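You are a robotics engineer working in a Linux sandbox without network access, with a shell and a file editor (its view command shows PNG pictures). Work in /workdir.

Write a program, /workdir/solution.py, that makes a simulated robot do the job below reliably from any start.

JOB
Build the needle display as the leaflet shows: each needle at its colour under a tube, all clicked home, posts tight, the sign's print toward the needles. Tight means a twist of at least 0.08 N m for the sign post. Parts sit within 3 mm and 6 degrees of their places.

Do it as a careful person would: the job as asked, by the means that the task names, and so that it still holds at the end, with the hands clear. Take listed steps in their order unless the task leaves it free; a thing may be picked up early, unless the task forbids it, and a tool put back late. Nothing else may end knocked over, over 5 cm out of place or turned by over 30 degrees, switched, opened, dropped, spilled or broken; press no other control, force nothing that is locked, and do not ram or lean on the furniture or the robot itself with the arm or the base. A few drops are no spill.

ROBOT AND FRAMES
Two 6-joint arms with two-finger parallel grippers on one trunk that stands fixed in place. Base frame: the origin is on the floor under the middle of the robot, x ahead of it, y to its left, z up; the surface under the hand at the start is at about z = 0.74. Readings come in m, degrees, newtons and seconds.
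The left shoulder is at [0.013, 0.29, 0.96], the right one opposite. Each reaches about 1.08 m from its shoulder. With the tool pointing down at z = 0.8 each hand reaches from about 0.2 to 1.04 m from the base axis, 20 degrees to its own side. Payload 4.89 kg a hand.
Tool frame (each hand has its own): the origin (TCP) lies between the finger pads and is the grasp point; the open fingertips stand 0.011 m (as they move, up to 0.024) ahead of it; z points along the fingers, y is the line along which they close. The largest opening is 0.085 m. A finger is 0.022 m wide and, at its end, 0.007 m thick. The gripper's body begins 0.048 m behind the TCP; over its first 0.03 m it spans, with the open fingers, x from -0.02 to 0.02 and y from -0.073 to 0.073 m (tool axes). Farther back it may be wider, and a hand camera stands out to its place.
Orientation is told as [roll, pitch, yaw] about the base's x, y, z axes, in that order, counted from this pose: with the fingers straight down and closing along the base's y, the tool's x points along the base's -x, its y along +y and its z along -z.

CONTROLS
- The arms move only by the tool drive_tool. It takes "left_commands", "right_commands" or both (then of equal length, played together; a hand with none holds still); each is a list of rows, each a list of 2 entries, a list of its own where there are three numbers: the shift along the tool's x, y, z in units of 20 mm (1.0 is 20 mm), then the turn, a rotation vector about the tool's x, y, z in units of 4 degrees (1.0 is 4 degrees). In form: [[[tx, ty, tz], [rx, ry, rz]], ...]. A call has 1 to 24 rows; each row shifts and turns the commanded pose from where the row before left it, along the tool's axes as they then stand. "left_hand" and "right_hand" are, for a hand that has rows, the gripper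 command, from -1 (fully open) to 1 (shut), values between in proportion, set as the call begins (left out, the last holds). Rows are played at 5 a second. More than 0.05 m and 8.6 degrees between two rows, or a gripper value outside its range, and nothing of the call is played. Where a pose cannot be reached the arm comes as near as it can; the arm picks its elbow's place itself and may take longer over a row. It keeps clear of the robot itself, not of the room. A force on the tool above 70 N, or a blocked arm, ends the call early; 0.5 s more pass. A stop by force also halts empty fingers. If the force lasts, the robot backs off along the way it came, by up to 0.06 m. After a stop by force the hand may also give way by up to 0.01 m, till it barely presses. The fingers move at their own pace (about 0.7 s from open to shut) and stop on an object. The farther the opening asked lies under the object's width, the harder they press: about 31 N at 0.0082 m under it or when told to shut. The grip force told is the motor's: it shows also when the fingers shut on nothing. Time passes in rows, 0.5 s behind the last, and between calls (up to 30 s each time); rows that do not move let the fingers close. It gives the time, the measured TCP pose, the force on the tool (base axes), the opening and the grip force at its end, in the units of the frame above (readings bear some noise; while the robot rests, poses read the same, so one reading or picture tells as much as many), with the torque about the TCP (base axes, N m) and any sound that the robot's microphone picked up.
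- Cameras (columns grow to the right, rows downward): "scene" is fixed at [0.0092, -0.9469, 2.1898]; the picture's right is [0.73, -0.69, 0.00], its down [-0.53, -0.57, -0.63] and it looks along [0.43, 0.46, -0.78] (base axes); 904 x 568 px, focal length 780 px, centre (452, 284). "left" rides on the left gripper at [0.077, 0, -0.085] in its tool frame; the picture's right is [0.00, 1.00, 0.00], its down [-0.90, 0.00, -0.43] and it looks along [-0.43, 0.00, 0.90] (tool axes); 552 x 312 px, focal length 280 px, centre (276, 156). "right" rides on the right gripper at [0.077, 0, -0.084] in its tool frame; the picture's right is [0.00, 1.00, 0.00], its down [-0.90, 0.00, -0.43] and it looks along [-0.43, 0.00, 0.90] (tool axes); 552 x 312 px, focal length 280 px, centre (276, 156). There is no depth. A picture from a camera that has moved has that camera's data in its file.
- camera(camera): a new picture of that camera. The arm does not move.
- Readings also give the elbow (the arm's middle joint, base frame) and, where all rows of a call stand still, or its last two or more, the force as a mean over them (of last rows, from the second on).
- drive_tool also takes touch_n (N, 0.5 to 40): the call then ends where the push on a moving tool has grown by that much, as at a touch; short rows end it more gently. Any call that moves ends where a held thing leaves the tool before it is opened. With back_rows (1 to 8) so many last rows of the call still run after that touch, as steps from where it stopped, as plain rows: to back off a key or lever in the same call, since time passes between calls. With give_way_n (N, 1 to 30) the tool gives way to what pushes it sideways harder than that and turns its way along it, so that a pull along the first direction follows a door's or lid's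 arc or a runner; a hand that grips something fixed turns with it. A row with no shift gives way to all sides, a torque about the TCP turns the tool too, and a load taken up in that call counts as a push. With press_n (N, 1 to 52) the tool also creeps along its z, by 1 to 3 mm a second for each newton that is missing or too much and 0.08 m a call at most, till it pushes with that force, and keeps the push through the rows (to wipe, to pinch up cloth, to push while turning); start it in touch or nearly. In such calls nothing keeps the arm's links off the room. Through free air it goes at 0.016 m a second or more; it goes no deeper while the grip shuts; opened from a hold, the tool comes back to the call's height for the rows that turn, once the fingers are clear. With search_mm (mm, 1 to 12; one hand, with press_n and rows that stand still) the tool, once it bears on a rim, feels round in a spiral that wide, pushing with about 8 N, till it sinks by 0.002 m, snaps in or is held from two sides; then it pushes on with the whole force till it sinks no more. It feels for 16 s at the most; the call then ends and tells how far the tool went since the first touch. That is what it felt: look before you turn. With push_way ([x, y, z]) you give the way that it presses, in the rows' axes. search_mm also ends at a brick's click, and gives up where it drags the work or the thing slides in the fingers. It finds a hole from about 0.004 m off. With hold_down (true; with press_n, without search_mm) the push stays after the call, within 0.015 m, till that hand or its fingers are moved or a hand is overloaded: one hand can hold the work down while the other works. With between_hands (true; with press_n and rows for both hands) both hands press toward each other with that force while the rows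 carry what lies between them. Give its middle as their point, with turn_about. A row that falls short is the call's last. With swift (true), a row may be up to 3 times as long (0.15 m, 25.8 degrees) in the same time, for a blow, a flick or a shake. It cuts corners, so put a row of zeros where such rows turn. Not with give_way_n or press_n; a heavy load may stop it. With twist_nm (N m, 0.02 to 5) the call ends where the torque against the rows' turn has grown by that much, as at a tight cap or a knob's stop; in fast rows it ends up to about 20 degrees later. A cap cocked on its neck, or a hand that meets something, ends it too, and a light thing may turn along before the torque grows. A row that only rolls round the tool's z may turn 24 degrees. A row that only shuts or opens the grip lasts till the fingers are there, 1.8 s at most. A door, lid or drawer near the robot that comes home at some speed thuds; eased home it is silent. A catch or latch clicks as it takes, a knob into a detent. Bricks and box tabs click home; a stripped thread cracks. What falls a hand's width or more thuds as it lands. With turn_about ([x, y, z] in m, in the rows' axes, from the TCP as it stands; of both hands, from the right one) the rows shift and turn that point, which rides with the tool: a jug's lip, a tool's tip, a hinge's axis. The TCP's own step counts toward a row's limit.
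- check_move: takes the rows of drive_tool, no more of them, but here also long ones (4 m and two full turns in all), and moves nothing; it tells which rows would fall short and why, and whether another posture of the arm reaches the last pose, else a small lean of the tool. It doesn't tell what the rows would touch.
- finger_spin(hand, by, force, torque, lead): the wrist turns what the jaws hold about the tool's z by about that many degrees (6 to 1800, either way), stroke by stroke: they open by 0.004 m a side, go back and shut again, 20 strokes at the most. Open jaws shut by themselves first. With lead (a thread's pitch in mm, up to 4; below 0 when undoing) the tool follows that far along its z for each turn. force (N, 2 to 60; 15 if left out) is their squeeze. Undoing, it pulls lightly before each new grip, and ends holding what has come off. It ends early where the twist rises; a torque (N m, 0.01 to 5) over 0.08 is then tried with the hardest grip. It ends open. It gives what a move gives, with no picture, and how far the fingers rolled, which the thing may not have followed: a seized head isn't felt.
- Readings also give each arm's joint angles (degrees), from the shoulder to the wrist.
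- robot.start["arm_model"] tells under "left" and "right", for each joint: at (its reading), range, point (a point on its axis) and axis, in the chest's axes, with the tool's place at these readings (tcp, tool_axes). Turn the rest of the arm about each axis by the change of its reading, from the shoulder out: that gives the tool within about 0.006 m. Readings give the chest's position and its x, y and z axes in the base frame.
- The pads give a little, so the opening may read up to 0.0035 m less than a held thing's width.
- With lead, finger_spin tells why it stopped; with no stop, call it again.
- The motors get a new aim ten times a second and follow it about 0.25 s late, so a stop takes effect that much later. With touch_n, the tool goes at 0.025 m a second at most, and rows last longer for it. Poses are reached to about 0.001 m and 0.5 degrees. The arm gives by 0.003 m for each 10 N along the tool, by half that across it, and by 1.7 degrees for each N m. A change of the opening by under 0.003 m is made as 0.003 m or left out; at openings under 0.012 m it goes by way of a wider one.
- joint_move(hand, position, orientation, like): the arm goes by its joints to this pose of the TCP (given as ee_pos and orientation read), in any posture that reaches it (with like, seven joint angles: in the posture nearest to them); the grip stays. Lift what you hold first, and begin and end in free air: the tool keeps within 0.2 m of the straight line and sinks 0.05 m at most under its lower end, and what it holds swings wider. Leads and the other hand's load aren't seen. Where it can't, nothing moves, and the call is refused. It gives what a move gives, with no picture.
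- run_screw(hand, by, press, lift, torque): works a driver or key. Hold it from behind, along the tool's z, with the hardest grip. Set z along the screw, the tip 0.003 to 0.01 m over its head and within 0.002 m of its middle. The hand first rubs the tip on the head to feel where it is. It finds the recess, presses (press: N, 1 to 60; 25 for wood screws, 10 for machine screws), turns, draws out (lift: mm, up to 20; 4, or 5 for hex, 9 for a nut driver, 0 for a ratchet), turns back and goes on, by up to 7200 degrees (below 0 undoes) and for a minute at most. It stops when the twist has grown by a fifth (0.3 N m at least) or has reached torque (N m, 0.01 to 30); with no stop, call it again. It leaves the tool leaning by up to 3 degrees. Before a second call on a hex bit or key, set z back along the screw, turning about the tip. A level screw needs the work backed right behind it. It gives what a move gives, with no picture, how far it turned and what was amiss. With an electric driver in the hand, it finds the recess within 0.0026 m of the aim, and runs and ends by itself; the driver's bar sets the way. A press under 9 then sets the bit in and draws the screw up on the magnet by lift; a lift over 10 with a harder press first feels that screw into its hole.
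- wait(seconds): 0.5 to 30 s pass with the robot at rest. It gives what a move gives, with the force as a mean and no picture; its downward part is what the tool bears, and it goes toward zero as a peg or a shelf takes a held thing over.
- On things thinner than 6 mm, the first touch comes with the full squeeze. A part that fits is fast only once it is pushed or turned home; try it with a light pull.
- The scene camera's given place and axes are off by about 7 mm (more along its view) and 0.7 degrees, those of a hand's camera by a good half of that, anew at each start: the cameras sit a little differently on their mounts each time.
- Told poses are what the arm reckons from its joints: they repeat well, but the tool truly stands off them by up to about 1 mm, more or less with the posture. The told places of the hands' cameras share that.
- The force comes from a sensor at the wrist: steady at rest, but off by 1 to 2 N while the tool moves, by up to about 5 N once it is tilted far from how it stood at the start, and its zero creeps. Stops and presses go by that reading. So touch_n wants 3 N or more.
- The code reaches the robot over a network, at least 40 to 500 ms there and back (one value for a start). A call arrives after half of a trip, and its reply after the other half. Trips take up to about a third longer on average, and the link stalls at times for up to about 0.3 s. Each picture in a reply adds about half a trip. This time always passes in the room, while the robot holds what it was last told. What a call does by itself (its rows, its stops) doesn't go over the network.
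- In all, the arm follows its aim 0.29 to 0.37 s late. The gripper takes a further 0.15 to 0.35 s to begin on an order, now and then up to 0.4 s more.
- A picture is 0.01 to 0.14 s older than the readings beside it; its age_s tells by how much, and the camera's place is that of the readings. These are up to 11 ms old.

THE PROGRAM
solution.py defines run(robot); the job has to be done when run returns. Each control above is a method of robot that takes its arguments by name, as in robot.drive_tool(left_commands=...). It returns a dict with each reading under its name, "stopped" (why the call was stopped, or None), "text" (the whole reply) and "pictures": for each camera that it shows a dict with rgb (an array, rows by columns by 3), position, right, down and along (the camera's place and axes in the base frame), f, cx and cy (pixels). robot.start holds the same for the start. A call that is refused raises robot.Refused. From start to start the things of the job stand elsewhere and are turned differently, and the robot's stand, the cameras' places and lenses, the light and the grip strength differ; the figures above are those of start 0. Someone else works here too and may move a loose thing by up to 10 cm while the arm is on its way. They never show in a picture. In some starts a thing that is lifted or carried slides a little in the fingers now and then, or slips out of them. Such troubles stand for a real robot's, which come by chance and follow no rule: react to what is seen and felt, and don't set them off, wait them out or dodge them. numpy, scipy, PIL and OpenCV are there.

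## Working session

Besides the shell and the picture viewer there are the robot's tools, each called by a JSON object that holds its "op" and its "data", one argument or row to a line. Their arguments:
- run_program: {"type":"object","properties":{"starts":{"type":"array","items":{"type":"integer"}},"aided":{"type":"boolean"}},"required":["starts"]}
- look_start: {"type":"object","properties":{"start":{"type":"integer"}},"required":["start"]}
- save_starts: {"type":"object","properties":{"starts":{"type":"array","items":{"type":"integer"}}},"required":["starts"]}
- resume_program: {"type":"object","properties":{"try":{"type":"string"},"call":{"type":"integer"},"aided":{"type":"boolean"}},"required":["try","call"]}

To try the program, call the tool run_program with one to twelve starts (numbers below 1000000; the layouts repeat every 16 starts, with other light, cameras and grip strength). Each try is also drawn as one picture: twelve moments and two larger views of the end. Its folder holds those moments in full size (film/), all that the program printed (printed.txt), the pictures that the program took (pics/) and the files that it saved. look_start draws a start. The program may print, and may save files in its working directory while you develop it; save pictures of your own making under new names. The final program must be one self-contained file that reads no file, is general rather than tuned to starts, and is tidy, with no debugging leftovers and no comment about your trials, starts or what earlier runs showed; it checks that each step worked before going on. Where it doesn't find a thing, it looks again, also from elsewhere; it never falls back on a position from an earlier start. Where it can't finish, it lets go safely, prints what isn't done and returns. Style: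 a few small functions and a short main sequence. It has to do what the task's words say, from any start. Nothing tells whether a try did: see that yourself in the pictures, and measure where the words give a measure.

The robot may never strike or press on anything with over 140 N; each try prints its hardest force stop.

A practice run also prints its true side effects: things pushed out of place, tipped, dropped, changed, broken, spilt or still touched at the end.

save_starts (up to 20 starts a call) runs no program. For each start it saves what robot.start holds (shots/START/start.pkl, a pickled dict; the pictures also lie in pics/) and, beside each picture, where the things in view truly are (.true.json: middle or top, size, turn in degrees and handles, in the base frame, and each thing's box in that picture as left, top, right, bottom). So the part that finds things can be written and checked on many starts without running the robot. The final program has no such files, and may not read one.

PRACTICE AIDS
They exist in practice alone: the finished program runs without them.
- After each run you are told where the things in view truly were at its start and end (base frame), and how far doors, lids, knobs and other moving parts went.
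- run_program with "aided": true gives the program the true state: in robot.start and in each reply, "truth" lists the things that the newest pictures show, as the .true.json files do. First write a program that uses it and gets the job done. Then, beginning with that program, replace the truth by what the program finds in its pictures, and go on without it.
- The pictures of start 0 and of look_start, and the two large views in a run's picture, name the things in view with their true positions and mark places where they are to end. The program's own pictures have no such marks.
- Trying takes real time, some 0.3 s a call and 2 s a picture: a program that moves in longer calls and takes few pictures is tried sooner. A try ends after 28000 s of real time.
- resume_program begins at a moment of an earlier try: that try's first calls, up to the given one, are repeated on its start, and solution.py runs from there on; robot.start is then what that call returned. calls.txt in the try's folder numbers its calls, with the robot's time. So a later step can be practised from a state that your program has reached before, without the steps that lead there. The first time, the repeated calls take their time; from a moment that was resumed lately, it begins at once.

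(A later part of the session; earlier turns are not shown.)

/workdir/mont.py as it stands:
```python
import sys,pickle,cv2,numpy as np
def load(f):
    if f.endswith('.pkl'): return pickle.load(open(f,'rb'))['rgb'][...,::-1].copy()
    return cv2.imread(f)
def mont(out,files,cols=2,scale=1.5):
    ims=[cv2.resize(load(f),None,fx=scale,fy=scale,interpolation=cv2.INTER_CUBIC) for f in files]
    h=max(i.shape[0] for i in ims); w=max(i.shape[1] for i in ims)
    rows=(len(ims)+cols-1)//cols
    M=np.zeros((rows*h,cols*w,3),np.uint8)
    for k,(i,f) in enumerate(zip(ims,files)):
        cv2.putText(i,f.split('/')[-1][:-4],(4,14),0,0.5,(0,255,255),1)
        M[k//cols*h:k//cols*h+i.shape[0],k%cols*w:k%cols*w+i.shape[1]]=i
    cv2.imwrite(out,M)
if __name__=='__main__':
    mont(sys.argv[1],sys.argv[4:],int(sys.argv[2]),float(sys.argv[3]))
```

View /workdir/view/a.png

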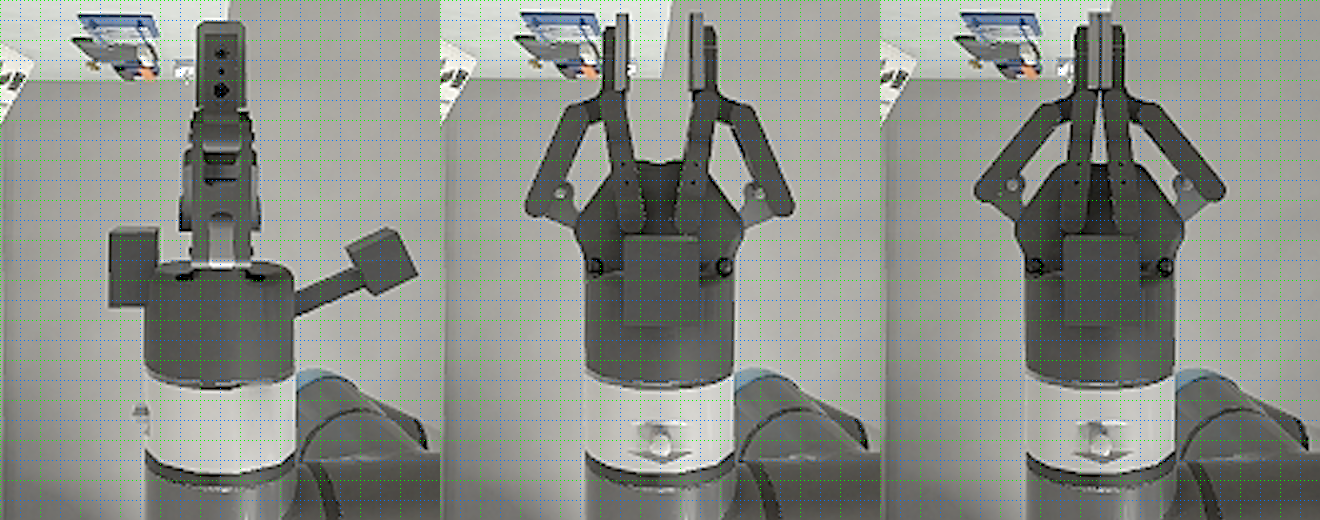

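```bash
cd /workdir
mkdir -p src; cat > src/a_core.py <<'EOF'
"""Builds the needle display: needles, cover tubes, sign posts and the sign, in the leaflet's order."""
import itertools

import cv2
import numpy as np
from scipy import ndimage
from scipy.optimize import least_squares
from scipy.spatial.transform import Rotation

# Lengths are in metres, angles in degrees, forces in newtons.
TABLE = 0.74
UP = np.array([0.0, 0.0, 1.0])
DOWN = np.diag([-1.0, 1.0, -1.0, 1.0])      # the tool's pose with the fingers straight down


class Trouble(Exception):
    """A step did not work out."""


# ---------------------------------------------------------------- poses

def unit(v):
    return v / np.linalg.norm(v, axis=-1, keepdims=True)


def shift(*offset):
    pose = np.eye(4)
    pose[:3, 3] = np.ravel(offset)
    return pose


def turn(axes, angles):
    pose = np.eye(4)
    pose[:3, :3] = Rotation.from_euler(axes, angles, degrees=True).as_matrix()
    return pose


def spin(vector):
    pose = np.eye(4)
    pose[:3, :3] = Rotation.from_rotvec(vector).as_matrix()
    return pose


def along(foot, axis):
    """A frame at foot whose z is axis and whose y is level."""
    x, y, z = unit(np.asarray(axis, float))
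    return shift(foot) @ turn('yz', [np.degrees(np.arccos(np.clip(z, -1, 1))), np.degrees(np.arctan2(y, x))])


def apply(pose, points):
    return np.asarray(points) @ pose[:3, :3].T + pose[:3, 3]


def inverse(pose):
    return np.linalg.inv(pose)


def apart(a, b):
    """The distance and the angle between two poses."""
    angle = Rotation.from_matrix(a[:3, :3].T @ b[:3, :3]).magnitude()
    return np.linalg.norm(a[:3, 3] - b[:3, 3]), np.degrees(angle)


def line(a, b, step=0.04, step_angle=8.0):
    """Evenly spaced poses from a (left out) to b."""
    distance, angle = apart(a, b)
    count = max(1, int(np.ceil(max(distance / step, angle / step_angle))))
    vector = Rotation.from_matrix(a[:3, :3].T @ b[:3, :3]).as_rotvec()
    return [shift((b - a)[:3, 3] * t) @ a @ spin(vector * t) for t in np.arange(1, count + 1) / count]

EOF
cat > src/b_arm.py <<'EOF'

# ---------------------------------------------------------------- the arms

SHOULDER = np.array([0.06, -0.42, 0.96])    # of the right arm; the left arm is its mirror image
UPPER_ARM, FOREARM, SIDE_STEP, WRIST, HAND = 0.425, 0.392, 0.134, 0.1, 0.242
JOINT_LOW = np.array([-100, -60, 16, -55, 22, -170])
JOINT_HIGH = np.array([100, 105, 155, 200, 158, 170])
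FULL_OPENING = 0.0852


class Arm:
    """One arm with its gripper and its hand camera."""

    def __init__(self, robot, side):
        self.robot, self.side = robot, side
        self.mirror = np.diag([1.0, 1.0 if side == 'right' else -1.0, 1.0, 1.0])
        self.camera_error = np.zeros(6)
        self.held = None
        self.read(robot.start)

    def read(self, reply):
        self.reply = reply
        self.pose = shift(reply[self.side + '_ee_pos']) @ turn('xyz', reply[self.side + '_orientation']) @ DOWN
        self.opening = reply[self.side + '_finger_gap']
        self.force = np.array(reply[self.side + '_wrist_force'])
        return reply

    def joints(self, pose):
        """The joint angles for a tool pose, elbow up; None where it is out of comfortable reach."""
        x, _, z, tcp = (self.mirror @ pose)[:3].T
        centre = tcp - HAND * z - SHOULDER
        pan = np.arctan2(centre[1], centre[0]) - np.arcsin(min(1.0, SIDE_STEP / np.hypot(*centre[:2])))
        out, across = np.array([np.cos(pan), np.sin(pan), 0]), np.array([-np.sin(pan), np.cos(pan), 0])
        link = unit(np.cross(z, across))
        radius, height = (centre - WRIST * link) @ out, centre[2] - WRIST * link[2]
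        bend = np.arccos(np.clip((radius ** 2 + height ** 2 - UPPER_ARM ** 2 - FOREARM ** 2)
                                 / (2 * UPPER_ARM * FOREARM), -1, 1))
        lift = np.arctan2(radius, height) - np.arctan2(FOREARM * np.sin(bend), UPPER_ARM + FOREARM * np.cos(bend))
        angles = np.degrees([pan, lift, bend, lift + bend + np.arctan2(link[2], link @ out),
                             np.arccos(z @ across), np.arctan2(np.cross(x, link) @ z, -link @ x)])
        return angles if np.all((JOINT_LOW < angles) & (angles < JOINT_HIGH)) else None

    def skeleton(self, angles):
        """The tool pose and the chain of points from the elbow to the wrist for these joint angles."""
        pan, lift, bend, pitch, swing, roll = angles
        frames = [shift(SHOULDER) @ turn('yz', [lift, pan]) @ shift(0, 0, UPPER_ARM)]
        frames.append(frames[-1] @ turn('y', bend) @ shift(0, 0, FOREARM))
        frames.append(frames[-1] @ turn('y', -pitch) @ shift(0, SIDE_STEP, 0))
        frames.append(frames[-1] @ shift(WRIST, 0, 0))
        tool = frames[-1] @ turn('x', 90 - swing) @ DOWN @ turn('z', roll) @ shift(0, 0, HAND)
        return self.mirror @ tool @ self.mirror, np.array([(self.mirror @ f)[:3, 3] for f in frames])

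    def drive(self, poses, opening=None, **options):
        """Plays a path of tool poses; stops at the first call that ends early."""
        steps = [inverse(a) @ b for a, b in zip([self.pose] + poses, poses)]
        rows = [[list(s[:3, 3] / 0.02), list(Rotation.from_matrix(s[:3, :3]).as_rotvec(degrees=True) / 4)]
                for s in steps]
        if opening is not None:
            options[self.side + '_hand'] = float(np.clip(1 - 2 * opening / FULL_OPENING, -1, 1))
        for first in range(0, len(rows), 24):
            reply = self.read(self.robot.drive_tool(**{self.side + '_commands': rows[first:first + 24]}, **options))
            if reply['stopped']:
                break
        return reply

    def move(self, pose, step=0.04, **options):
        return self.drive(line(self.pose, pose, step), **options)

    def settle(self, pose, within=0.0005):
        """Moves to a pose and corrects what the joints fall short."""
        for _ in range(4):
            self.move(pose, 0.015)
            distance, angle = apart(self.pose, pose)
            if distance < within and angle < 0.4:
                break

    def grip(self, opening):
        return self.drive([self.pose], opening)

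    def look(self):
        reply = self.read(self.robot.camera(camera=self.side))
        return View(reply['pictures'][self.side], self)

EOF
cat > src/c_view.py <<'EOF'

# ---------------------------------------------------------------- pictures

HUES = {'pink': 335, 'yellow': 50, 'green': 135, 'blue': 213, 'purple': 278, 'orange': 24}


class View:
    """A picture with its camera's geometry, corrected by what the arm has learnt about its camera."""

    def __init__(self, picture, arm):
        self.rgb = picture['rgb'].astype(np.float32)
        self.focal, self.middle = picture['f'], np.array([picture['cx'], picture['cy']])
        self.told = shift(picture['position'])
        self.told[:3, :3] = Rotation.from_matrix(
            np.stack([picture['right'], picture['down'], picture['along']], 1)).as_matrix()
        self.tool, self.opening = arm.pose, arm.opening
        self.correct(arm.camera_error)

    def correct(self, error):
        self.pose = self.told @ shift(error[:3]) @ spin(error[3:])
        self.eye = self.pose[:3, 3]

    def pixels(self, points):
        local = (np.asarray(points) - self.eye) @ self.pose[:3, :3]
        return local[..., :2] / np.maximum(local[..., 2:], 1e-3) * self.focal + self.middle

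    def rays(self, pixels):
        flat = (np.asarray(pixels, float) - self.middle) / self.focal
        return unit(flat @ self.pose[:3, :2].T + self.pose[:3, 2])

    def at_height(self, pixels, z):
        rays = self.rays(pixels)
        return self.eye + rays * (z - self.eye[2]) / np.minimum(rays[..., 2:], -1e-3)

    def sample(self, image, pixels):
        """The image's values between its pixels; nan outside it."""
        return ndimage.map_coordinates(image, [pixels[..., 1], pixels[..., 0]], order=1, cval=np.nan)


def outlines(mask):
    """The outlines of a mask's patches that lie wholly inside the picture."""
    found = cv2.findContours(mask.astype(np.uint8), cv2.RETR_LIST, cv2.CHAIN_APPROX_NONE)[0]
    limit = np.array(mask.shape[::-1]) - 3
    return [c[:, 0] for c in found if len(c) > 12 and c.min() > 1 and np.all(c[:, 0].max(0) < limit)]


def colour_name(rgb):
    hue, saturation, _ = cv2.cvtColor(np.float32([[rgb]]) / 255, cv2.COLOR_RGB2HSV)[0, 0]
    if saturation < 0.22:
        return 'white'
    return min(HUES, key=lambda name: abs((HUES[name] - hue + 180) % 360 - 180))


# ---------------------------------------------------------------- the base

# The base's frame lies on its top, in the middle of the row of labels; x points to the collars.
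COLOURS = ['white', 'pink', 'yellow', 'green', 'blue', 'purple', 'orange']
BASE_HEIGHT = 0.025
LABELS = {colour: np.array([0.0, 0.042 * (3 - i), 0.0]) for i, colour in enumerate(COLOURS)}
LABEL_HALF = np.array([0.017, 0.007])
COLLAR_X, HOLE_X, HOLE_Y = 0.023, 0.0645, 0.158


def label_middle(view, middle, angle, colour):
    """The pixel of a label's middle, from the places of its four edges."""
    axes = turn('z', angle)[:3, :2].T
    channel, steps = view.rgb[..., colour.argmax()], np.linspace(0.003, -0.003, 25)
    for k in (0, 1):
        edges = []
        for sign in (1, -1):
            points = (middle + sign * (LABEL_HALF[k] + steps)[:, None, None] * axes[k]
                      + np.linspace(-0.75, 0.75, 21)[:, None] * LABEL_HALF[1 - k] * axes[1 - k])
            profile = view.sample(channel, view.pixels(points)).mean(1)
            profile -= (colour.max() + profile[:4].mean()) / 2
            i = np.argmax(profile > 0)
            if i == 0:
                return None
            edges.append(np.interp(0, profile[i - 1:i + 1], steps[i - 1:i + 1]))
        middle = middle + axes[k] * (edges[0] - edges[1]) / 2
    return view.pixels(middle)


def find_labels(view):
    """The pixels of the base's colour labels in a view, by colour."""
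    vivid, found = 2 * view.rgb.max(2) - view.rgb.min(2), {}
    for level in (170, 140, 110, 200, 85):
        for outline in outlines(vivid > level):
            flat = np.float32(view.at_height(outline, TABLE + BASE_HEIGHT)[:, :2] * 1000)
            (x, y), (long, short), angle = cv2.minAreaRect(flat)
            if long < short:
                long, short, angle = short, long, angle + 90
            if not (30 < long < 38 and 11 < short < 17 and cv2.contourArea(flat) > 0.78 * long * short):
                continue
            colour = np.median(view.rgb[cv2.fillPoly(np.zeros(vivid.shape, np.uint8), [outline], 1) > 0], 0)
            if found.get(colour_name(colour)) is None:
                middle = np.array([x / 1000, y / 1000, TABLE + BASE_HEIGHT])
                found[colour_name(colour)] = label_middle(view, middle, angle, colour)
    places = {name: view.at_height(pixel, TABLE + BASE_HEIGHT) for name, pixel in found.items() if pixel is not None}
    return {a: found[a] for a in places if any(
        abs(np.linalg.norm(places[a] - places[b]) / np.linalg.norm(LABELS[a] - LABELS[b]) - 1) < 0.1
        for b in places if b != a)}


def rough_base(view, labels):
    """The base's frame from two or more labels of one view."""
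    names = sorted(labels, key=COLOURS.index)
    places = view.at_height([labels[name] for name in names], TABLE + BASE_HEIGHT)
    x, y, _ = places[0] - places[-1]
    heading = turn('z', np.degrees(np.arctan2(-x, y)))
    return shift(np.mean(places - apply(heading, [LABELS[name] for name in names]), 0)) @ heading


def calibrate(views):
    """The camera's mounting error and the base's frame that explain the labels in all views."""
    sightings = [(view, labels) for view, labels in ((v, find_labels(v)) for v in views) if labels]
    rough = rough_base(*max(sightings, key=lambda s: len(s[1])))

    def misfit(x):
        base, errors = rough @ shift(x[6:9]) @ spin(x[9] * UP), [x[:3] / 0.04, x[3:6] / 0.08, x[8:9] / 0.004]
        for view, labels in sightings:
            view.correct(x[:6])
            errors += [view.pixels(apply(base, LABELS[name])) - pixel for name, pixel in labels.items()]
        return np.concatenate(errors)

    fit = least_squares(misfit, np.zeros(10), x_scale=0.01, loss='soft_l1', f_scale=0.4)
    return fit.x[:6], rough @ shift(fit.x[6:9]) @ spin(fit.x[9] * UP), len(sightings), np.abs(fit.fun).mean()

EOF
cat > build.sh <<'EOF'
#!/bin/bash
# usage: ./build.sh [experiment.py]
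cd /workdir; cat src/*.py $1 > solution.py; python3 -c "import ast;ast.parse(open('solution.py').read())" && wc -l solution.py
EOF
chmod +x build.sh; mkdir -p exp; cat > exp/common.py <<'EOF'

import pickle
def brief(tag,a,r=None):
    r=r or a.reply
    extra=[l for l in r['text'].split('\n') if not l.startswith(('left','right','chest','t:'))]
    print(tag,'t',r['t'],np.round(a.pose[:3,3],4),r[a.side+'_orientation'],'F',a.force,'T',r[a.side+'_wrist_torque'],'gap',a.opening,r[a.side+'_grip_force'],'|',r['stopped'],extra)
def snap(a,name):
    v=a.look(); v.truth=a.reply.get('truth'); pickle.dump(dict(rgb=v.rgb.astype(np.uint8),pose=v.pose,told=v.told,tool=v.tool,opening=v.opening,f=v.focal,truth=v.truth,side=a.side),open(name+'.pkl','wb')); return v
def truth(a,word):
    return [t for t in a.reply.get('truth') or [] if word in t['name']]
def tp(a,word):
    for t in truth(a,word): print('   TRUE',t['name'],t['centre'],t['yaw'],t['tilt'])
def jtravel(a,pose,**kw):
    q0,q1=a.joints(a.pose),a.joints(pose)
    assert q1 is not None,'unreachable'
    if q0 is None: return a.move(pose,**kw)
    n=1
    while True:
        P=[a.skeleton(q0+(q1-q0)*t)[0] for t in np.arange(1,n+1)/n]
        if all(d<0.045 and g<8.3 for d,g in (apart(x,y) for x,y in zip([a.pose]+P,P))): break
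        n+=1
    return a.drive(P,**kw)
def grasp(h,lean,ahead=0.015): return shift(0,0,h)@turn('y',-lean)@DOWN@shift(0,0,-ahead)
def calib(a):
    s=1 if a.side=='left' else -1
    jtravel(a,shift(0.76,-0.05+0.08*s,0.96)@DOWN); v=a.look(); b=rough_base(v,find_labels(v)); views=[v]
    c=apply(b,[0,0.085*s,0])
    for yaw,lean,h in ((-90,0,0.13),(0,20,0.10),(90,0,0.13)):
        jtravel(a,shift(c+[0,0,h])@turn('z',yaw)@turn('y',-lean)@DOWN@shift(-0.02,0,0)); views.append(a.look())
    a.camera_error,a.base,n,e=calibrate(views)
    print(a.side,np.round(a.camera_error,5),np.round(a.base[:3,3],5),np.degrees(np.arctan2(a.base[1,0],a.base[0,0])),n,e)
EOF
cat > exp/e1.py <<'EOF'
def run(robot):
    L,R=Arm(robot,'left'),Arm(robot,'right')
    T={t['name']:t for t in robot.start['truth']}
    jtravel(R,shift(0.6,-0.5,1.0)@DOWN)
    calib(L)
    for k,(col,off) in enumerate((('white',(0,0)),('pink',(0.002,0)),('yellow',(0,0.002)),('green',(0,0)),('blue',(0,0)),('purple',(0,0)),('orange',(0,0)))):
        c=np.array(T[col+' sample needle']['centre'])-[0,0,0.027]
        G=grasp(0.015,25)
        P=shift(c)@G
        jtravel(L,shift(0,0,0.09)@P,opening=0.028); L.move(shift(0,0,0.015)@P,0.02); L.settle(P); brief('at',L)
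        inh=inverse(L.pose)@shift(c)
        L.grip(0); brief('shut',L)
        L.move(shift(0,0,0.02)@P,0.005); brief('lift',L); L.move(shift(0,0,0.09)@P); snap(L,'held%d'%k); tp(L,col)
        seat=L.base@shift(LABELS[col]+[COLLAR_X+off[0],off[1],0.007])@turn('z',-25)
        P=seat@inverse(inh)
        jtravel(L,shift(0,0,0.08)@P); L.settle(shift(0,0,0.013)@P); brief('over',L); snap(L,'over%d'%k); tp(L,col)
        print('  target',np.round(P[:3,3],4))
        L.move(shift(0,0,-0.004)@P,0.002,touch_n=4); brief('touch',L)
        way=list(L.pose[:3,:3].T@-UP)
        L.drive([L.pose]*3,press_n=20,search_mm=3,push_way=way); brief('search',L)
        snap(L,'in%d'%k); tp(L,col)
        L.move(shift(0,0,0.004)@L.pose,0.001,touch_n=4); brief('pull',L)
        L.grip(0.028); brief('open',L)
        L.move(shift(0,0,0.08)@L.pose); snap(L,'done%d'%k); tp(L,col)
EOF
./build.sh "exp/common.py exp/e1.py"; python3 -c "
from solution import *
class Rb: start=pickle.load(open('shots/0/start.pkl','rb'))
for s in ('left','right'):
    a=Arm(Rb,s)
    for P in (a.pose, a.pose@turn('xyz',[20,-30,70])):
        q=a.joints(P); print(q, apart(a.skeleton(q)[0],P), a.skeleton(q)[1].round(3).tolist())
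"
```

```text
335 solution.py
[ 19.77857034  13.02771861  94.27075464 107.29847325  90.
  19.77857034] (np.float64(1.1857187100668868e-16), np.float64(1.0762884734772464e-14)) [[0.15, 0.388, 1.374], [0.502, 0.261, 1.258], [0.457, 0.135, 1.258], [0.551, 0.101, 1.258]]
[  5.31097389  11.38010313 101.27823608 105.07710146  55.18241229
 -72.47929848] (np.float64(2.7755575615628914e-17), np.float64(9.981179519268202e-15)) [[0.143, 0.412, 1.377], [0.504, 0.379, 1.226], [0.491, 0.245, 1.226], [0.59, 0.236, 1.212]]
[-13.17049641   8.97726278  93.80891532 102.76356311  89.90259075
 -13.07051563] (np.float64(1.5700924586837752e-16), np.float64(1.5204467208124107e-14)) [[0.125, -0.435, 1.38], [0.497, -0.522, 1.293], [0.527, -0.392, 1.293], [0.625, -0.415, 1.293]]
[  0.62948366  17.47056275  86.86389254  92.69885124 123.70910472
  79.66680306] (np.float64(1.5700924586837752e-16), np.float64(1.0012303083797865e-14)) [[0.188, -0.419, 1.365], [0.567, -0.414, 1.268], [0.566, -0.28, 1.268], [0.664, -0.279, 1.248]]
```

{"op": "run_program", "data": {
  "starts": [0],
  "aided": true
}}

```text
start 0: the program crashed; ended at 4 s after 3 calls; force stops 0; side effects: none; picture: runs/004_start0/film.png
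truly, at the start (base frame, m): header sign middle [0.705, -0.053, 0.757], turned -76.0 degrees; white sample needle middle [0.84, 0.243, 0.779], turned -83.0 degrees; pink sample needle middle [0.787, 0.214, 0.779], turned -83.0 degrees; yellow sample needle middle [0.845, 0.198, 0.779], turned -83.0 degrees; green sample needle middle [0.776, 0.304, 0.779], turned -83.0 degrees; blue sample needle middle [0.792, 0.17, 0.779], turned -83.0 degrees; purple sample needle middle [0.781, 0.259, 0.779], turned -83.0 degrees; orange sample needle middle [0.835, 0.288, 0.779], turned -83.0 degrees; cover tube middle [0.677, -0.341, 0.752], turned -166.0 degrees; cover tube middle [0.634, -0.391, 0.752], turned -15.0 degrees; cover tube middle [0.689, -0.477, 0.752], turned 179.0 degrees; cover tube middle [0.663, -0.512, 0.752], turned 179.0 degrees; cover tube middle [0.782, -0.288, 0.752], turned 46.0 degrees; cover tube middle [0.799, -0.387, 0.764], turned 99.0 degrees; cover tube middle [0.796, -0.495, 0.764], turned -120.0 degrees; sign post middle [0.954, -0.354, 0.805], turned -69.0 degrees
truly, at the end (base frame, m): header sign middle [0.705, -0.053, 0.757], turned -76.0 degrees; white sample needle middle [0.84, 0.243, 0.779], turned -83.0 degrees; pink sample needle middle [0.787, 0.214, 0.779], turned -83.0 degrees; yellow sample needle middle [0.845, 0.198, 0.779], turned -83.0 degrees; green sample needle middle [0.776, 0.304, 0.779], turned -83.0 degrees; blue sample needle middle [0.792, 0.17, 0.779], turned -83.0 degrees; purple sample needle middle [0.781, 0.259, 0.779], turned -83.0 degrees; orange sample needle middle [0.835, 0.288, 0.779], turned -83.0 degrees; cover tube middle [0.677, -0.341, 0.752], turned -166.0 degrees; cover tube middle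 [0.634, -0.391, 0.752], turned -15.0 degrees; cover tube middle [0.689, -0.477, 0.752], turned 179.0 degrees; cover tube middle [0.663, -0.512, 0.752], turned 179.0 degrees; cover tube middle [0.782, -0.288, 0.752], turned 46.0 degrees; cover tube middle [0.799, -0.387, 0.764], turned 99.0 degrees; cover tube middle [0.796, -0.495, 0.764], turned -120.0 degrees; sign post middle [0.954, -0.354, 0.805], turned -69.0 degrees
Traceback (most recent call last):
  File "solution.py", line 316, in run
    calib(L)
    ~~~~~^^^
  File "solution.py", line 306, in calib
    jtravel(a,shift(0.76,-0.05+0.08*s,0.96)@DOWN); v=a.look(); b=rough_base(v,find_labels(v)); views=[v]
                                                     ~~~~~~^^
  File "solution.py", line 151, in look
    reply = self.read(self.robot.camera(camera=self.side))
  File "solution.py", line 93, in read
    self.pose = shift(reply[self.side + '_ee_pos']) @ turn('xyz', reply[self.side + '_orientation']) @ DOWN
                      ~~~~~^^^^^^^^^^^^^^^^^^^^^^^
KeyError: 'left_ee_pos'
```

```bash
cd /workdir; python3 - <<'EOF'
s=open('src/b_arm.py').read()
s=s.replace("""        reply = self.read(self.robot.camera(camera=self.side))
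        return View(reply['pictures'][self.side], self)""","""        self.shot = self.robot.camera(camera=self.side)
        return View(self.shot['pictures'][self.side], self)""")
open('src/b_arm.py','w').write(s)
s=open('exp/common.py').read()
s=s.replace("a.reply.get('truth')","a.shot.get('truth')")
open('exp/common.py','w').write(s)
EOF
./build.sh "exp/common.py exp/e1.py"
```

```text
335 solution.py
```

{"op": "run_program", "data": {
  "starts": [0],
  "aided": true
}}

```text
start 0: the program crashed; ended at 247 s after 146 calls; force stops 0; side effects: sd orange is still touched; picture: runs/005_start0/film.png
truly, at the start (base frame, m): header sign middle [0.705, -0.053, 0.757], turned -76.0 degrees; white sample needle middle [0.84, 0.243, 0.779], turned -83.0 degrees; pink sample needle middle [0.787, 0.214, 0.779], turned -83.0 degrees; yellow sample needle middle [0.845, 0.198, 0.779], turned -83.0 degrees; green sample needle middle [0.776, 0.304, 0.779], turned -83.0 degrees; blue sample needle middle [0.792, 0.17, 0.779], turned -83.0 degrees; purple sample needle middle [0.781, 0.259, 0.779], turned -83.0 degrees; orange sample needle middle [0.835, 0.288, 0.779], turned -83.0 degrees; cover tube middle [0.677, -0.341, 0.752], turned -166.0 degrees; cover tube middle [0.634, -0.391, 0.752], turned -15.0 degrees; cover tube middle [0.689, -0.477, 0.752], turned 179.0 degrees; cover tube middle [0.663, -0.512, 0.752], turned 179.0 degrees; cover tube middle [0.782, -0.288, 0.752], turned 46.0 degrees; cover tube middle [0.799, -0.387, 0.764], turned 99.0 degrees; cover tube middle [0.796, -0.495, 0.764], turned -120.0 degrees; sign post middle [0.954, -0.354, 0.805], turned -69.0 degrees
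truly, at the end (base frame, m): header sign middle [0.705, -0.053, 0.757], turned -76.0 degrees; white sample needle middle [0.836, 0.027, 0.799], turned -99.0 degrees; pink sample needle middle [0.835, -0.016, 0.8], turned -100.0 degrees; yellow sample needle middle [0.836, -0.057, 0.799], turned -99.0 degrees; green sample needle middle [0.836, -0.099, 0.799], turned -100.0 degrees; blue sample needle middle [0.836, -0.141, 0.799], turned -103.0 degrees; purple sample needle middle [0.836, -0.183, 0.799], turned -106.0 degrees; orange sample needle middle [0.834, 0.288, 0.87], turned -83.0 degrees; cover tube middle [0.677, -0.341, 0.752], turned -166.0 degrees; cover tube middle [0.634, -0.391, 0.752], turned -15.0 degrees; cover tube middle [0.689, -0.477, 0.752], turned 179.0 degrees; cover tube middle [0.663, -0.512, 0.752], turned 179.0 degrees; cover tube middle [0.782, -0.288, 0.752], turned 46.0 degrees; cover tube middle [0.799, -0.387, 0.764], turned 99.0 degrees; cover tube middle [0.796, -0.495, 0.764], turned -120.0 degrees; sign post middle [0.954, -0.354, 0.805], turned -69.0 degrees
0.04, -0.07, 0.04] gap 0.0127 30.5 | stopped in row 6 (left hand): the force on the tool changed by as much as was asked; the commanded pose now lies on the row's line, as far along as the tool got ["stopped in row 6 (left hand): the force on the tool changed by as much as was asked; the commanded pose now lies on the row's line, as far along as the tool got"]
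search t 225.2 [ 0.8296 -0.1808  0.8006] [0.1, -25.9, -24.6] F [-1.5  0.6  2.6] T [0.03, -0.14, 0.03] gap 0.0127 30.8 | stopped in row 3 (left hand): it sank and bears again, or is held from two sides; the commanded pose is now the measured one ['the left tool went since the first touch: [-0.0005, 0.0012, -0.007]', 'heard: snap', 'stopped in row 3 (left hand): it sank and bears again, or is held from two sides; the commanded pose is now the measured one']
   TRUE purple sample needle [0.837, -0.184, 0.799] -106.0 3
pull t 227.6 [ 0.8296 -0.1808  0.8006] [0.1, -25.8, -24.6] F [-1.4  0.6 -0.7] T [-0.02, -0.08, 0.01] gap 0.0125 30.7 | stopped in row 5 (left hand): the force on the tool changed by as much as was asked; the commanded pose now lies on the row's line, as far along as the tool got ["stopped in row 5 (left hand): the force on the tool changed by as much as was asked; the commanded pose now lies on the row's line, as far along as the tool got"]
open t 229.1 [ 0.8275 -0.1851  0.8002] [0.2, -25.8, -24.8] F [-4.2 -8.5 -1.4] T [0.1, -0.17, 0.09] gap 0.026 0.0 | None []
   TRUE purple sample needle [0.836, -0.183, 0.799] -106.0 0
at t 240.9 [0.8283 0.2872 0.7803] [0.4, -25.2, -0.2] F [ 0.1 -0.1  0.4] T [-0.01, 0.0, 0.02] gap 0.0276 0.0 | None []
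shut t 242.7 [0.8283 0.2874 0.7804] [0.4, -25.2, -0.1] F [0.2 0.1 0.2] T [-0.03, -0.01, 0.0] gap 0.0127 31.0 | None []
lift t 244.6 [0.829  0.288  0.8002] [0.0, -24.9, 0.0] F [ 0.2 -0.1  0. ] T [-0.01, 0.0, 0.01] gap 0.0127 30.7 | None []
   TRUE orange sample needle [0.835, 0.288, 0.87] -83.0 0
Traceback (most recent call last):
  File "solution.py", line 327, in run
    jtravel(L,shift(0,0,0.08)@P); L.settle(shift(0,0,0.013)@P); brief('over',L); snap(L,'over%d'%k); tp(L,col)
    ~~~~~~~^^^^^^^^^^^^^^^^^^^^^
  File "solution.py", line 295, in jtravel
    assert q1 is not None,'unreachable'
           ^^^^^^^^^^^^^^
AssertionError: unreachable
```

```bash
cd /workdir; python3 - <<'EOF'
s=open('exp/common.py').read()
s=s.replace("if not l.startswith(('left','right','chest','t:'))]","if not l.startswith(('left','right','chest','t:','stopped'))]").replace("'|',r['stopped'],extra","'|',(r['stopped'] or '').split(';')[0].replace('stopped in ','').replace('the force on the tool changed by as much as was asked','TOUCH'),extra")
open('exp/common.py','w').write(s)
EOF
D=runs/005_start0; grep -vE "^(at|shut|lift)" $D/printed.txt | sed -e 's/stopped in row/row/g; s/; the commanded.*got" *\]//; s/; the commanded pose is now the measured one//g; s/the force on the tool changed by as much as was asked/TOUCH/g; s/, .row 3.*//; s/ (left hand)//g' | head -48 | cut -c1-250; python3 mont.py view/a.png 3 1.0 $D/held0.pkl $D/over0.pkl $D/in0.pkl $D/over5.pkl $D/in5.pkl $D/done5.pkl
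```

```text
left [ 0.0055   0.0022   0.00666 -0.00487  0.00673 -0.01064] [ 0.81314 -0.10097  0.76526] 0.17149094157024852 4 0.08436255844686845
   TRUE white sample needle [0.84, 0.243, 0.87] -83.0 1
over t 35.5 [0.8297 0.0279 0.8142] [-0.2, -25.0, -24.7] F [ 0.  -0.1  0.2] T [0.02, -0.01, 0.0] gap 0.0127 30.9 | None []
   TRUE white sample needle [0.835, 0.025, 0.812] -108.0 1
  target [0.8297 0.0275 0.8011]
touch t 38.6 [0.83   0.0281 0.802 ] [-0.2, -25.1, -24.7] F [0.9 0.  1.5] T [0.05, -0.02, 0.04] gap 0.0127 30.8 | row 9: TOUCH
search t 46.4 [0.829  0.0288 0.8002] [-0.2, -27.4, -24.4] F [-0.1  0.7  2.5] T [0.09, 0.0, 0.02] gap 0.0125 30.5 | row 3: it sank and bears again, or is held from two sides ['the left tool went since the first touch: [-0.0011, 0.0009, -0.0017]', 'hea
   TRUE white sample needle [0.835, 0.026, 0.799] -103.0 0
pull t 48.7 [0.829  0.0287 0.8002] [-0.2, -27.3, -24.4] F [ 0.  -0.1 -1.6] T [0.09, -0.05, 0.02] gap 0.0125 31.2 | row 5: TOUCH
open t 50.2 [0.8291 0.0288 0.8002] [-0.2, -27.3, -24.4] F [-0.1 -0.3  0.2] T [0.03, -0.03, 0.02] gap 0.0284 0.1 | None []
   TRUE white sample needle [0.835, 0.026, 0.799] -99.0 0
   TRUE pink sample needle [0.787, 0.214, 0.869] -83.0 0
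over t 67.7 [ 0.8317 -0.0146  0.8142] [0.0, -24.9, -25.0] F [-0.5 -0.7  1. ] T [0.09, -0.03, 0.07] gap 0.0127 31.1 | None []
   TRUE pink sample needle [0.837, -0.017, 0.813] -108.0 0
  target [ 0.8319 -0.0143  0.8011]
touch t 70.1 [ 0.8317 -0.0145  0.8077] [0.0, -24.9, -25.0] F [-0.7  0.3  0.9] T [0.0, -0.05, 0.01] gap 0.0127 31.1 | row 5: TOUCH
search t 77.7 [ 0.8294 -0.0139  0.8014] [0.3, -26.2, -25.0] F [ 0.4 -0.2  1.8] T [0.07, 0.03, 0.03] gap 0.0125 31.0 | row 3: it sank and bears again, or is held from two sides ['the left tool went since the first touch: [-0.0014, 0.0001, -0.0004]'
   TRUE pink sample needle [0.835, -0.016, 0.8] -101.0 0
pull t 80.1 [ 0.8299 -0.0137  0.8053] [0.2, -26.2, -25.0] F [-0.2  0.4  0.2] T [0.08, 0.01, 0.03] gap 0.0125 30.8 | None []
open t 81.6 [ 0.8285 -0.0161  0.8058] [0.5, -26.2, -25.0] F [-3.3 -5.9  0.7] T [0.18, -0.15, 0.13] gap 0.0272 0.1 | None []
   TRUE pink sample needle [0.835, -0.016, 0.8] -94.0 0
   TRUE yellow sample needle [0.844, 0.198, 0.87] -83.0 1
over t 104.8 [ 0.8297 -0.0543  0.8123] [0.5, -24.7, -25.5] F [-0.1 -0.1  0.5] T [0.01, -0.01, 0.04] gap 0.0127 31.1 | None []
   TRUE yellow sample needle [0.835, -0.056, 0.812] -108.0 0
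  target [ 0.8307 -0.0539  0.8003]
touch t 107.3 [ 0.8308 -0.0546  0.8059] [0.1, -24.7, -25.2] F [-2.1 -1.4  1. ] T [0.01, -0.08, 0.04] gap 0.0127 31.0 | row 7: TOUCH
search t 115.0 [ 0.8288 -0.0555  0.7995] [1.4, -27.5, -25.5] F [-1.  -1.2  1.5] T [0.08, -0.13, 0.08] gap 0.0125 30.8 | row 3: it sank and bears again, or is held from two sides ['the left tool went since the first touch: [-0.0014, -0.0004, -0.0016]'
   TRUE yellow sample needle [0.835, -0.058, 0.799] -103.0 0
pull t 117.4 [ 0.8288 -0.0555  0.7996] [1.4, -27.4, -25.5] F [-1.9 -0.2 -1.2] T [0.11, -0.03, 0.06] gap 0.0125 30.5 | row 5: TOUCH
open t 119.2 [ 0.8287 -0.0556  0.7997] [1.5, -27.4, -25.5] F [-1.3 -0.6  0.8] T [0.06, -0.15, 0.07] gap 0.0284 0.0 | None []
   TRUE yellow sample needle [0.835, -0.058, 0.799] -99.0 0
   TRUE green sample needle [0.775, 0.305, 0.869] -83.0 0
over t 145.8 [ 0.831  -0.0979  0.8137] [-0.3, -24.7, -24.8] F [-0.8 -0.3  0.5] T [0.04, -0.11, 0.05] gap 0.0127 31.0 | None []
   TRUE green sample needle [0.837, -0.1, 0.812] -108.0 1
  target [ 0.831  -0.0985  0.8013]
touch t 148.4 [ 0.8305 -0.0986  0.8072] [0.0, -25.1, -24.9] F [-0.6 -0.1  0.2] T [0.01, -0.09, 0.04] gap 0.0127 30.9 | row 6: TOUCH
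search t 155.5 [ 0.8294 -0.097   0.8002] [0.0, -26.5, -25.0] F [-0.8  0.7  1.6] T [0.09, -0.07, 0.02] gap 0.0125 30.9 | row 3: it sank and bears again, or is held from two sides ['the left tool went since the first touch: [-0.0009, 0.0008, -0.0014]',
   TRUE green sample needle [0.835, -0.1, 0.799] -104.0 1
pull t 157.6 [ 0.8295 -0.0971  0.8003] [0.2, -26.1, -25.1] F [-1.   0.2 -0.9] T [0.13, -0.03, 0.04] gap 0.0125 31.1 | row 4: TOUCH
open t 159.3 [ 0.8278 -0.1015  0.7999] [0.2, -26.6, -25.2] F [-5.6 -9.7 -0.4] T [0.19, -0.17, 0.17] gap 0.0265 0.1 | None []
   TRUE green sample needle [0.836, -0.1, 0.799] -100.0 0
   TRUE blue sample needle [0.792, 0.171, 0.869] -81.0 2
over t 180.2 [ 0.8308 -0.14    0.8137] [0.0, -25.5, -24.8] F [-0.5 -0.4  0.4] T [0.06, -0.06, 0.05] gap 0.0127 30.8 | None []
   TRUE blue sample needle [0.837, -0.142, 0.813] -106.0 2
  target [ 0.8302 -0.1401  0.8006]
touch t 182.8 [ 0.8308 -0.1393  0.8053] [0.1, -25.1, -25.2] F [-0.7 -0.1  0.9] T [0.04, -0.05, 0.02] gap 0.0127 30.8 | row 7: TOUCH
search t 189.8 [ 0.8293 -0.1385  0.8   ] [0.1, -27.4, -25.2] F [-0.3 -0.3  1.9] T [0.11, -0.06, 0.05] gap 0.0125 30.7 | row 3: it sank and bears again, or is held from two sides ['the left tool went since the first touch: [-0.001, 0.0007, -0.0015]', 
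   TRUE blue sample needle [0.835, -0.141, 0.799] -103.0 2
```

View /workdir/view/a.png

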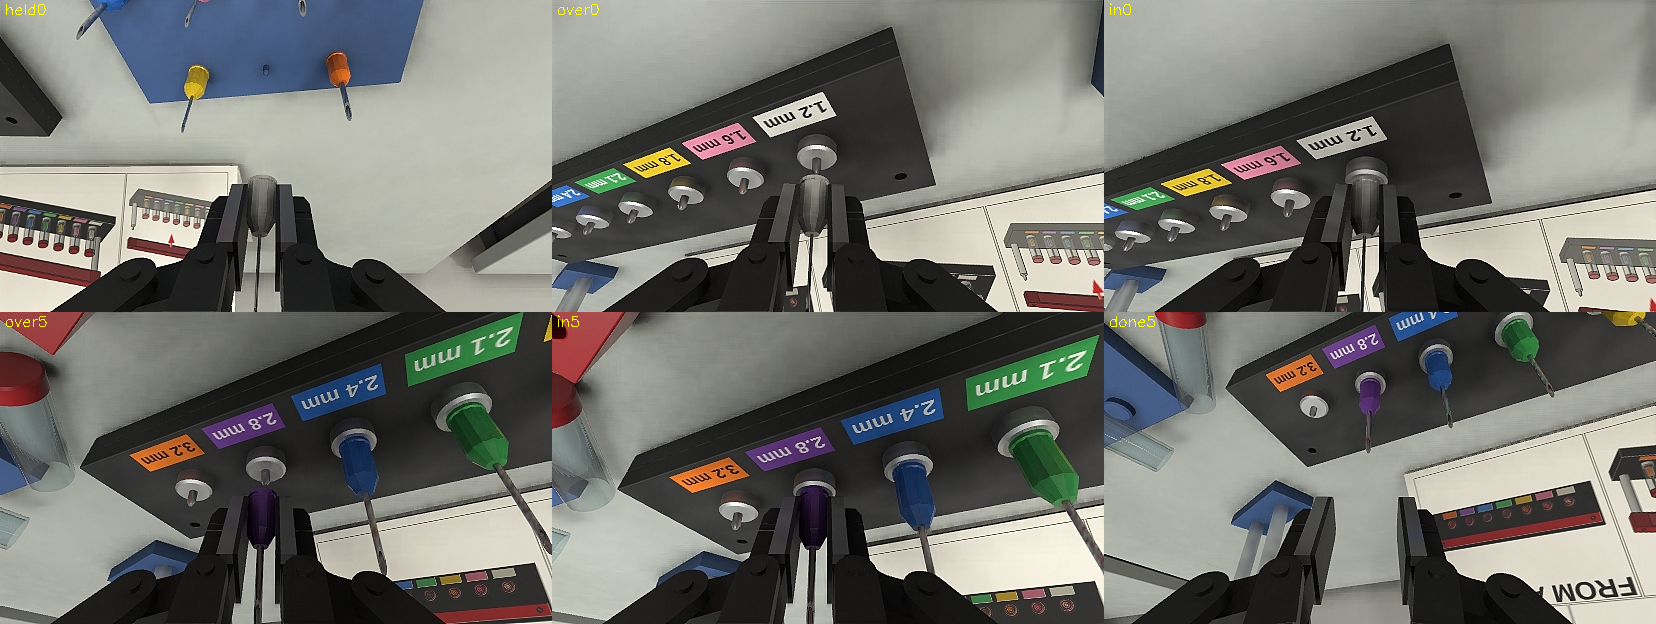

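```bash
cd /workdir; D=runs/005_start0; grep -E "^search" $D/printed.txt | grep -oE "(first touch: [^']*|heard[^']*)" | tr '\n' ';'; echo; grep -n "" $D/calls.txt | sed -n '8,34p' | cut -d: -f2 | tr '\n' ';'
cat > exp/e2.py <<'EOF'
def run(robot):
    L,R=Arm(robot,'left'),Arm(robot,'right')
    jtravel(L,shift(0.6,0.5,1.0)@DOWN)
    calib(R)
    G=grasp(0.09,0,0.01)
    c=np.array([0.954,-0.354,0.745]); P=shift(c)@G
    jtravel(R,shift(-0.03,0,0.06)@P,opening=0.035); snap(R,'p0'); R.move(shift(0,0,0.05)@P);R.settle(P); brief('at',R)
    inh=inverse(R.pose)@shift(c)
    R.grip(0); brief('shut',R)
    R.move(shift(0,0,0.02)@P,0.005); brief('lift',R); R.move(shift(-0.03,0,0.05)@P); snap(R,'p1'); tp(R,'post')
    seat=R.base@shift(HOLE_X,-HOLE_Y,0)
    P=seat@inverse(inh)
    jtravel(R,shift(0,0,0.03)@P); R.settle(shift(0,0,0.005)@P); brief('over',R); snap(R,'p2'); tp(R,'post')
    print('  target',np.round(P[:3,3],4))
    R.move(shift(0,0,-0.012)@P,0.002,touch_n=4); brief('touch',R); snap(R,'p3'); tp(R,'post')
    R.drive([R.pose]*3,press_n=10,search_mm=3); brief('search',R); snap(R,'p4'); tp(R,'post')
    R.grip(0.03); brief('open',R); R.read(robot.wait(seconds=3)); snap(R,'p5'); tp(R,'post')
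    for k in range(3):
        R.read(robot.finger_spin(hand='right',by=1800,force=25,torque=0.15,lead=1.0)); brief('spin',R); snap(R,'p6'); tp(R,'post')
EOF
./build.sh "exp/common.py exp/e2.py"
```

```text
first touch: [-0.0011, 0.0009, -0.0017];heard: snap;first touch: [-0.0014, 0.0001, -0.0004];first touch: [-0.0014, -0.0004, -0.0016];heard: snap;first touch: [-0.0009, 0.0008, -0.0014];heard: snap;first touch: [-0.001, 0.0007, -0.0015];heard: snap;first touch: [-0.0005, 0.0012, -0.007];heard: snap;
8 15.3 s drive_tool;9 15.6 s camera;10 19.8 s drive_tool;11 21.5 s drive_tool;12 22.7 s drive_tool;13 24.4 s drive_tool;14 26.2 s drive_tool;15 27.5 s drive_tool;16 27.9 s camera;17 30.1 s drive_tool;18 32.0 s drive_tool;19 33.2 s drive_tool;20 34.3 s drive_tool;21 35.5 s drive_tool;22 35.8 s camera;23 38.6 s drive_tool;24 46.4 s drive_tool;25 46.7 s camera;26 48.7 s drive_tool;27 50.2 s drive_tool;28 51.6 s drive_tool;29 51.9 s camera;30 54.0 s drive_tool;31 55.8 s drive_tool;32 57.0 s drive_tool;33 58.7 s drive_tool;34 60.5 s drive_tool;330 solution.py
```

{"op": "run_program", "data": {
  "starts": [0],
  "aided": true
}}

```text
start 0: the program ran to its end; ended at 182 s after 36 calls; force stops 0; side effects: none; picture: runs/006_start0/film.png
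truly, at the start (base frame, m): header sign middle [0.705, -0.053, 0.757], turned -76.0 degrees; white sample needle middle [0.84, 0.243, 0.779], turned -83.0 degrees; pink sample needle middle [0.787, 0.214, 0.779], turned -83.0 degrees; yellow sample needle middle [0.845, 0.198, 0.779], turned -83.0 degrees; green sample needle middle [0.776, 0.304, 0.779], turned -83.0 degrees; blue sample needle middle [0.792, 0.17, 0.779], turned -83.0 degrees; purple sample needle middle [0.781, 0.259, 0.779], turned -83.0 degrees; orange sample needle middle [0.835, 0.288, 0.779], turned -83.0 degrees; cover tube middle [0.677, -0.341, 0.752], turned -166.0 degrees; cover tube middle [0.634, -0.391, 0.752], turned -15.0 degrees; cover tube middle [0.689, -0.477, 0.752], turned 179.0 degrees; cover tube middle [0.663, -0.512, 0.752], turned 179.0 degrees; cover tube middle [0.782, -0.288, 0.752], turned 46.0 degrees; cover tube middle [0.799, -0.387, 0.764], turned 99.0 degrees; cover tube middle [0.796, -0.495, 0.764], turned -120.0 degrees; sign post middle [0.954, -0.354, 0.805], turned -69.0 degrees
truly, at the end (base frame, m): header sign middle [0.705, -0.053, 0.757], turned -76.0 degrees; white sample needle middle [0.84, 0.243, 0.779], turned -83.0 degrees; pink sample needle middle [0.787, 0.214, 0.779], turned -83.0 degrees; yellow sample needle middle [0.845, 0.198, 0.779], turned -83.0 degrees; green sample needle middle [0.776, 0.304, 0.779], turned -83.0 degrees; blue sample needle middle [0.792, 0.17, 0.779], turned -83.0 degrees; purple sample needle middle [0.781, 0.259, 0.779], turned -83.0 degrees; orange sample needle middle [0.835, 0.288, 0.779], turned -83.0 degrees; cover tube middle [0.677, -0.341, 0.752], turned -166.0 degrees; cover tube middle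 [0.634, -0.391, 0.752], turned -15.0 degrees; cover tube middle [0.689, -0.477, 0.752], turned 179.0 degrees; cover tube middle [0.663, -0.512, 0.752], turned 179.0 degrees; cover tube middle [0.782, -0.288, 0.752], turned 46.0 degrees; cover tube middle [0.799, -0.387, 0.764], turned 99.0 degrees; cover tube middle [0.796, -0.495, 0.764], turned -120.0 degrees; sign post middle [0.877, -0.258, 0.815], turned -69.0 degrees
right [-0.00092 -0.00096  0.00088 -0.00483  0.00573 -0.00854] [ 0.81252 -0.09877  0.765  ] 0.0999023879892532 4 0.08460123508379845
at t 26.4 [ 0.9537 -0.354   0.8446] [0.1, -0.1, 0.0] F [-0.1 -0.5  0. ] T [0.07, -0.02, 0.01] gap 0.0349 0.1 |  []
shut t 28.0 [ 0.9538 -0.354   0.8447] [0.1, -0.1, 0.0] F [-0.3 -0.4  0. ] T [0.03, -0.04, 0.0] gap 0.0155 30.7 |  []
lift t 29.9 [ 0.9539 -0.3542  0.8647] [0.1, -0.1, 0.0] F [ 0.   0.3 -1.9] T [-0.05, -0.01, 0.01] gap 0.0155 30.5 |  []
   TRUE sign post [0.924, -0.354, 0.856] -69.0 1
over t 38.2 [ 0.8767 -0.2566  0.8694] [0.2, -0.2, 0.0] F [-0.2 -0.2 -0.9] T [0.03, -0.01, 0.0] gap 0.0155 30.8 |  []
   TRUE sign post [0.877, -0.257, 0.83] -69.0 0
  target [ 0.877  -0.2567  0.8646]
touch t 41.1 [ 0.8767 -0.2578  0.8588] [0.1, -0.2, 0.1] F [ 0.5 -0.7  0.3] T [-0.04, -0.01, 0.0] gap 0.0155 31.1 | row 8 (right hand): TOUCH []
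   TRUE sign post [0.877, -0.258, 0.819] -70.0 0
search t 46.9 [ 0.8766 -0.2579  0.8588] [0.3, -0.4, 0.1] F [ 1.7 -0.1  0.3] T [0.01, 0.16, 0.02] gap 0.0155 30.7 | row 3 (right hand): it sank and bears again, or is held from two sides ['the right tool went since the first touch: [-0.0002, -0.0002, 0.0]']
   TRUE sign post [0.877, -0.258, 0.819] -70.0 0
open t 48.9 [ 0.8766 -0.2579  0.8588] [0.3, -0.4, 0.1] F [ 0.6  0.  -0.1] T [0.0, 0.11, 0.01] gap 0.0304 0.1 |  []
   TRUE sign post [0.877, -0.258, 0.819] -70.0 0
spin t 119.4 [ 0.8763 -0.2579  0.8568] [0.2, 0.0, -150.4] F [-0.1 -0.9 -0.1] T [0.13, -0.01, 0.02] gap 0.0244 0.2 |  ['fingers rolled: 1050.0', 'strokes: 7']
   TRUE sign post [0.877, -0.258, 0.816] -44.0 0
spin t 167.7 [ 0.8771 -0.258   0.8563] [0.0, -0.8, -16.5] F [0.2 0.4 0. ] T [-0.05, 0.02, 0.02] gap 0.0244 0.1 | the twist at the wrist rose to the torque asked for ['fingers rolled: 399.0', 'strokes: 5']
   TRUE sign post [0.877, -0.258, 0.815] -64.0 0
spin t 181.3 [ 0.8771 -0.2581  0.8563] [0.0, -0.8, -26.0] F [ 0.2  0.3 -0.3] T [-0.05, 0.01, 0.03] gap 0.0244 0.0 | the twist at the wrist rose to the torque asked for ['fingers rolled: 0.0', 'strokes: 2']
   TRUE sign post [0.877, -0.258, 0.815] -69.0 0
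```

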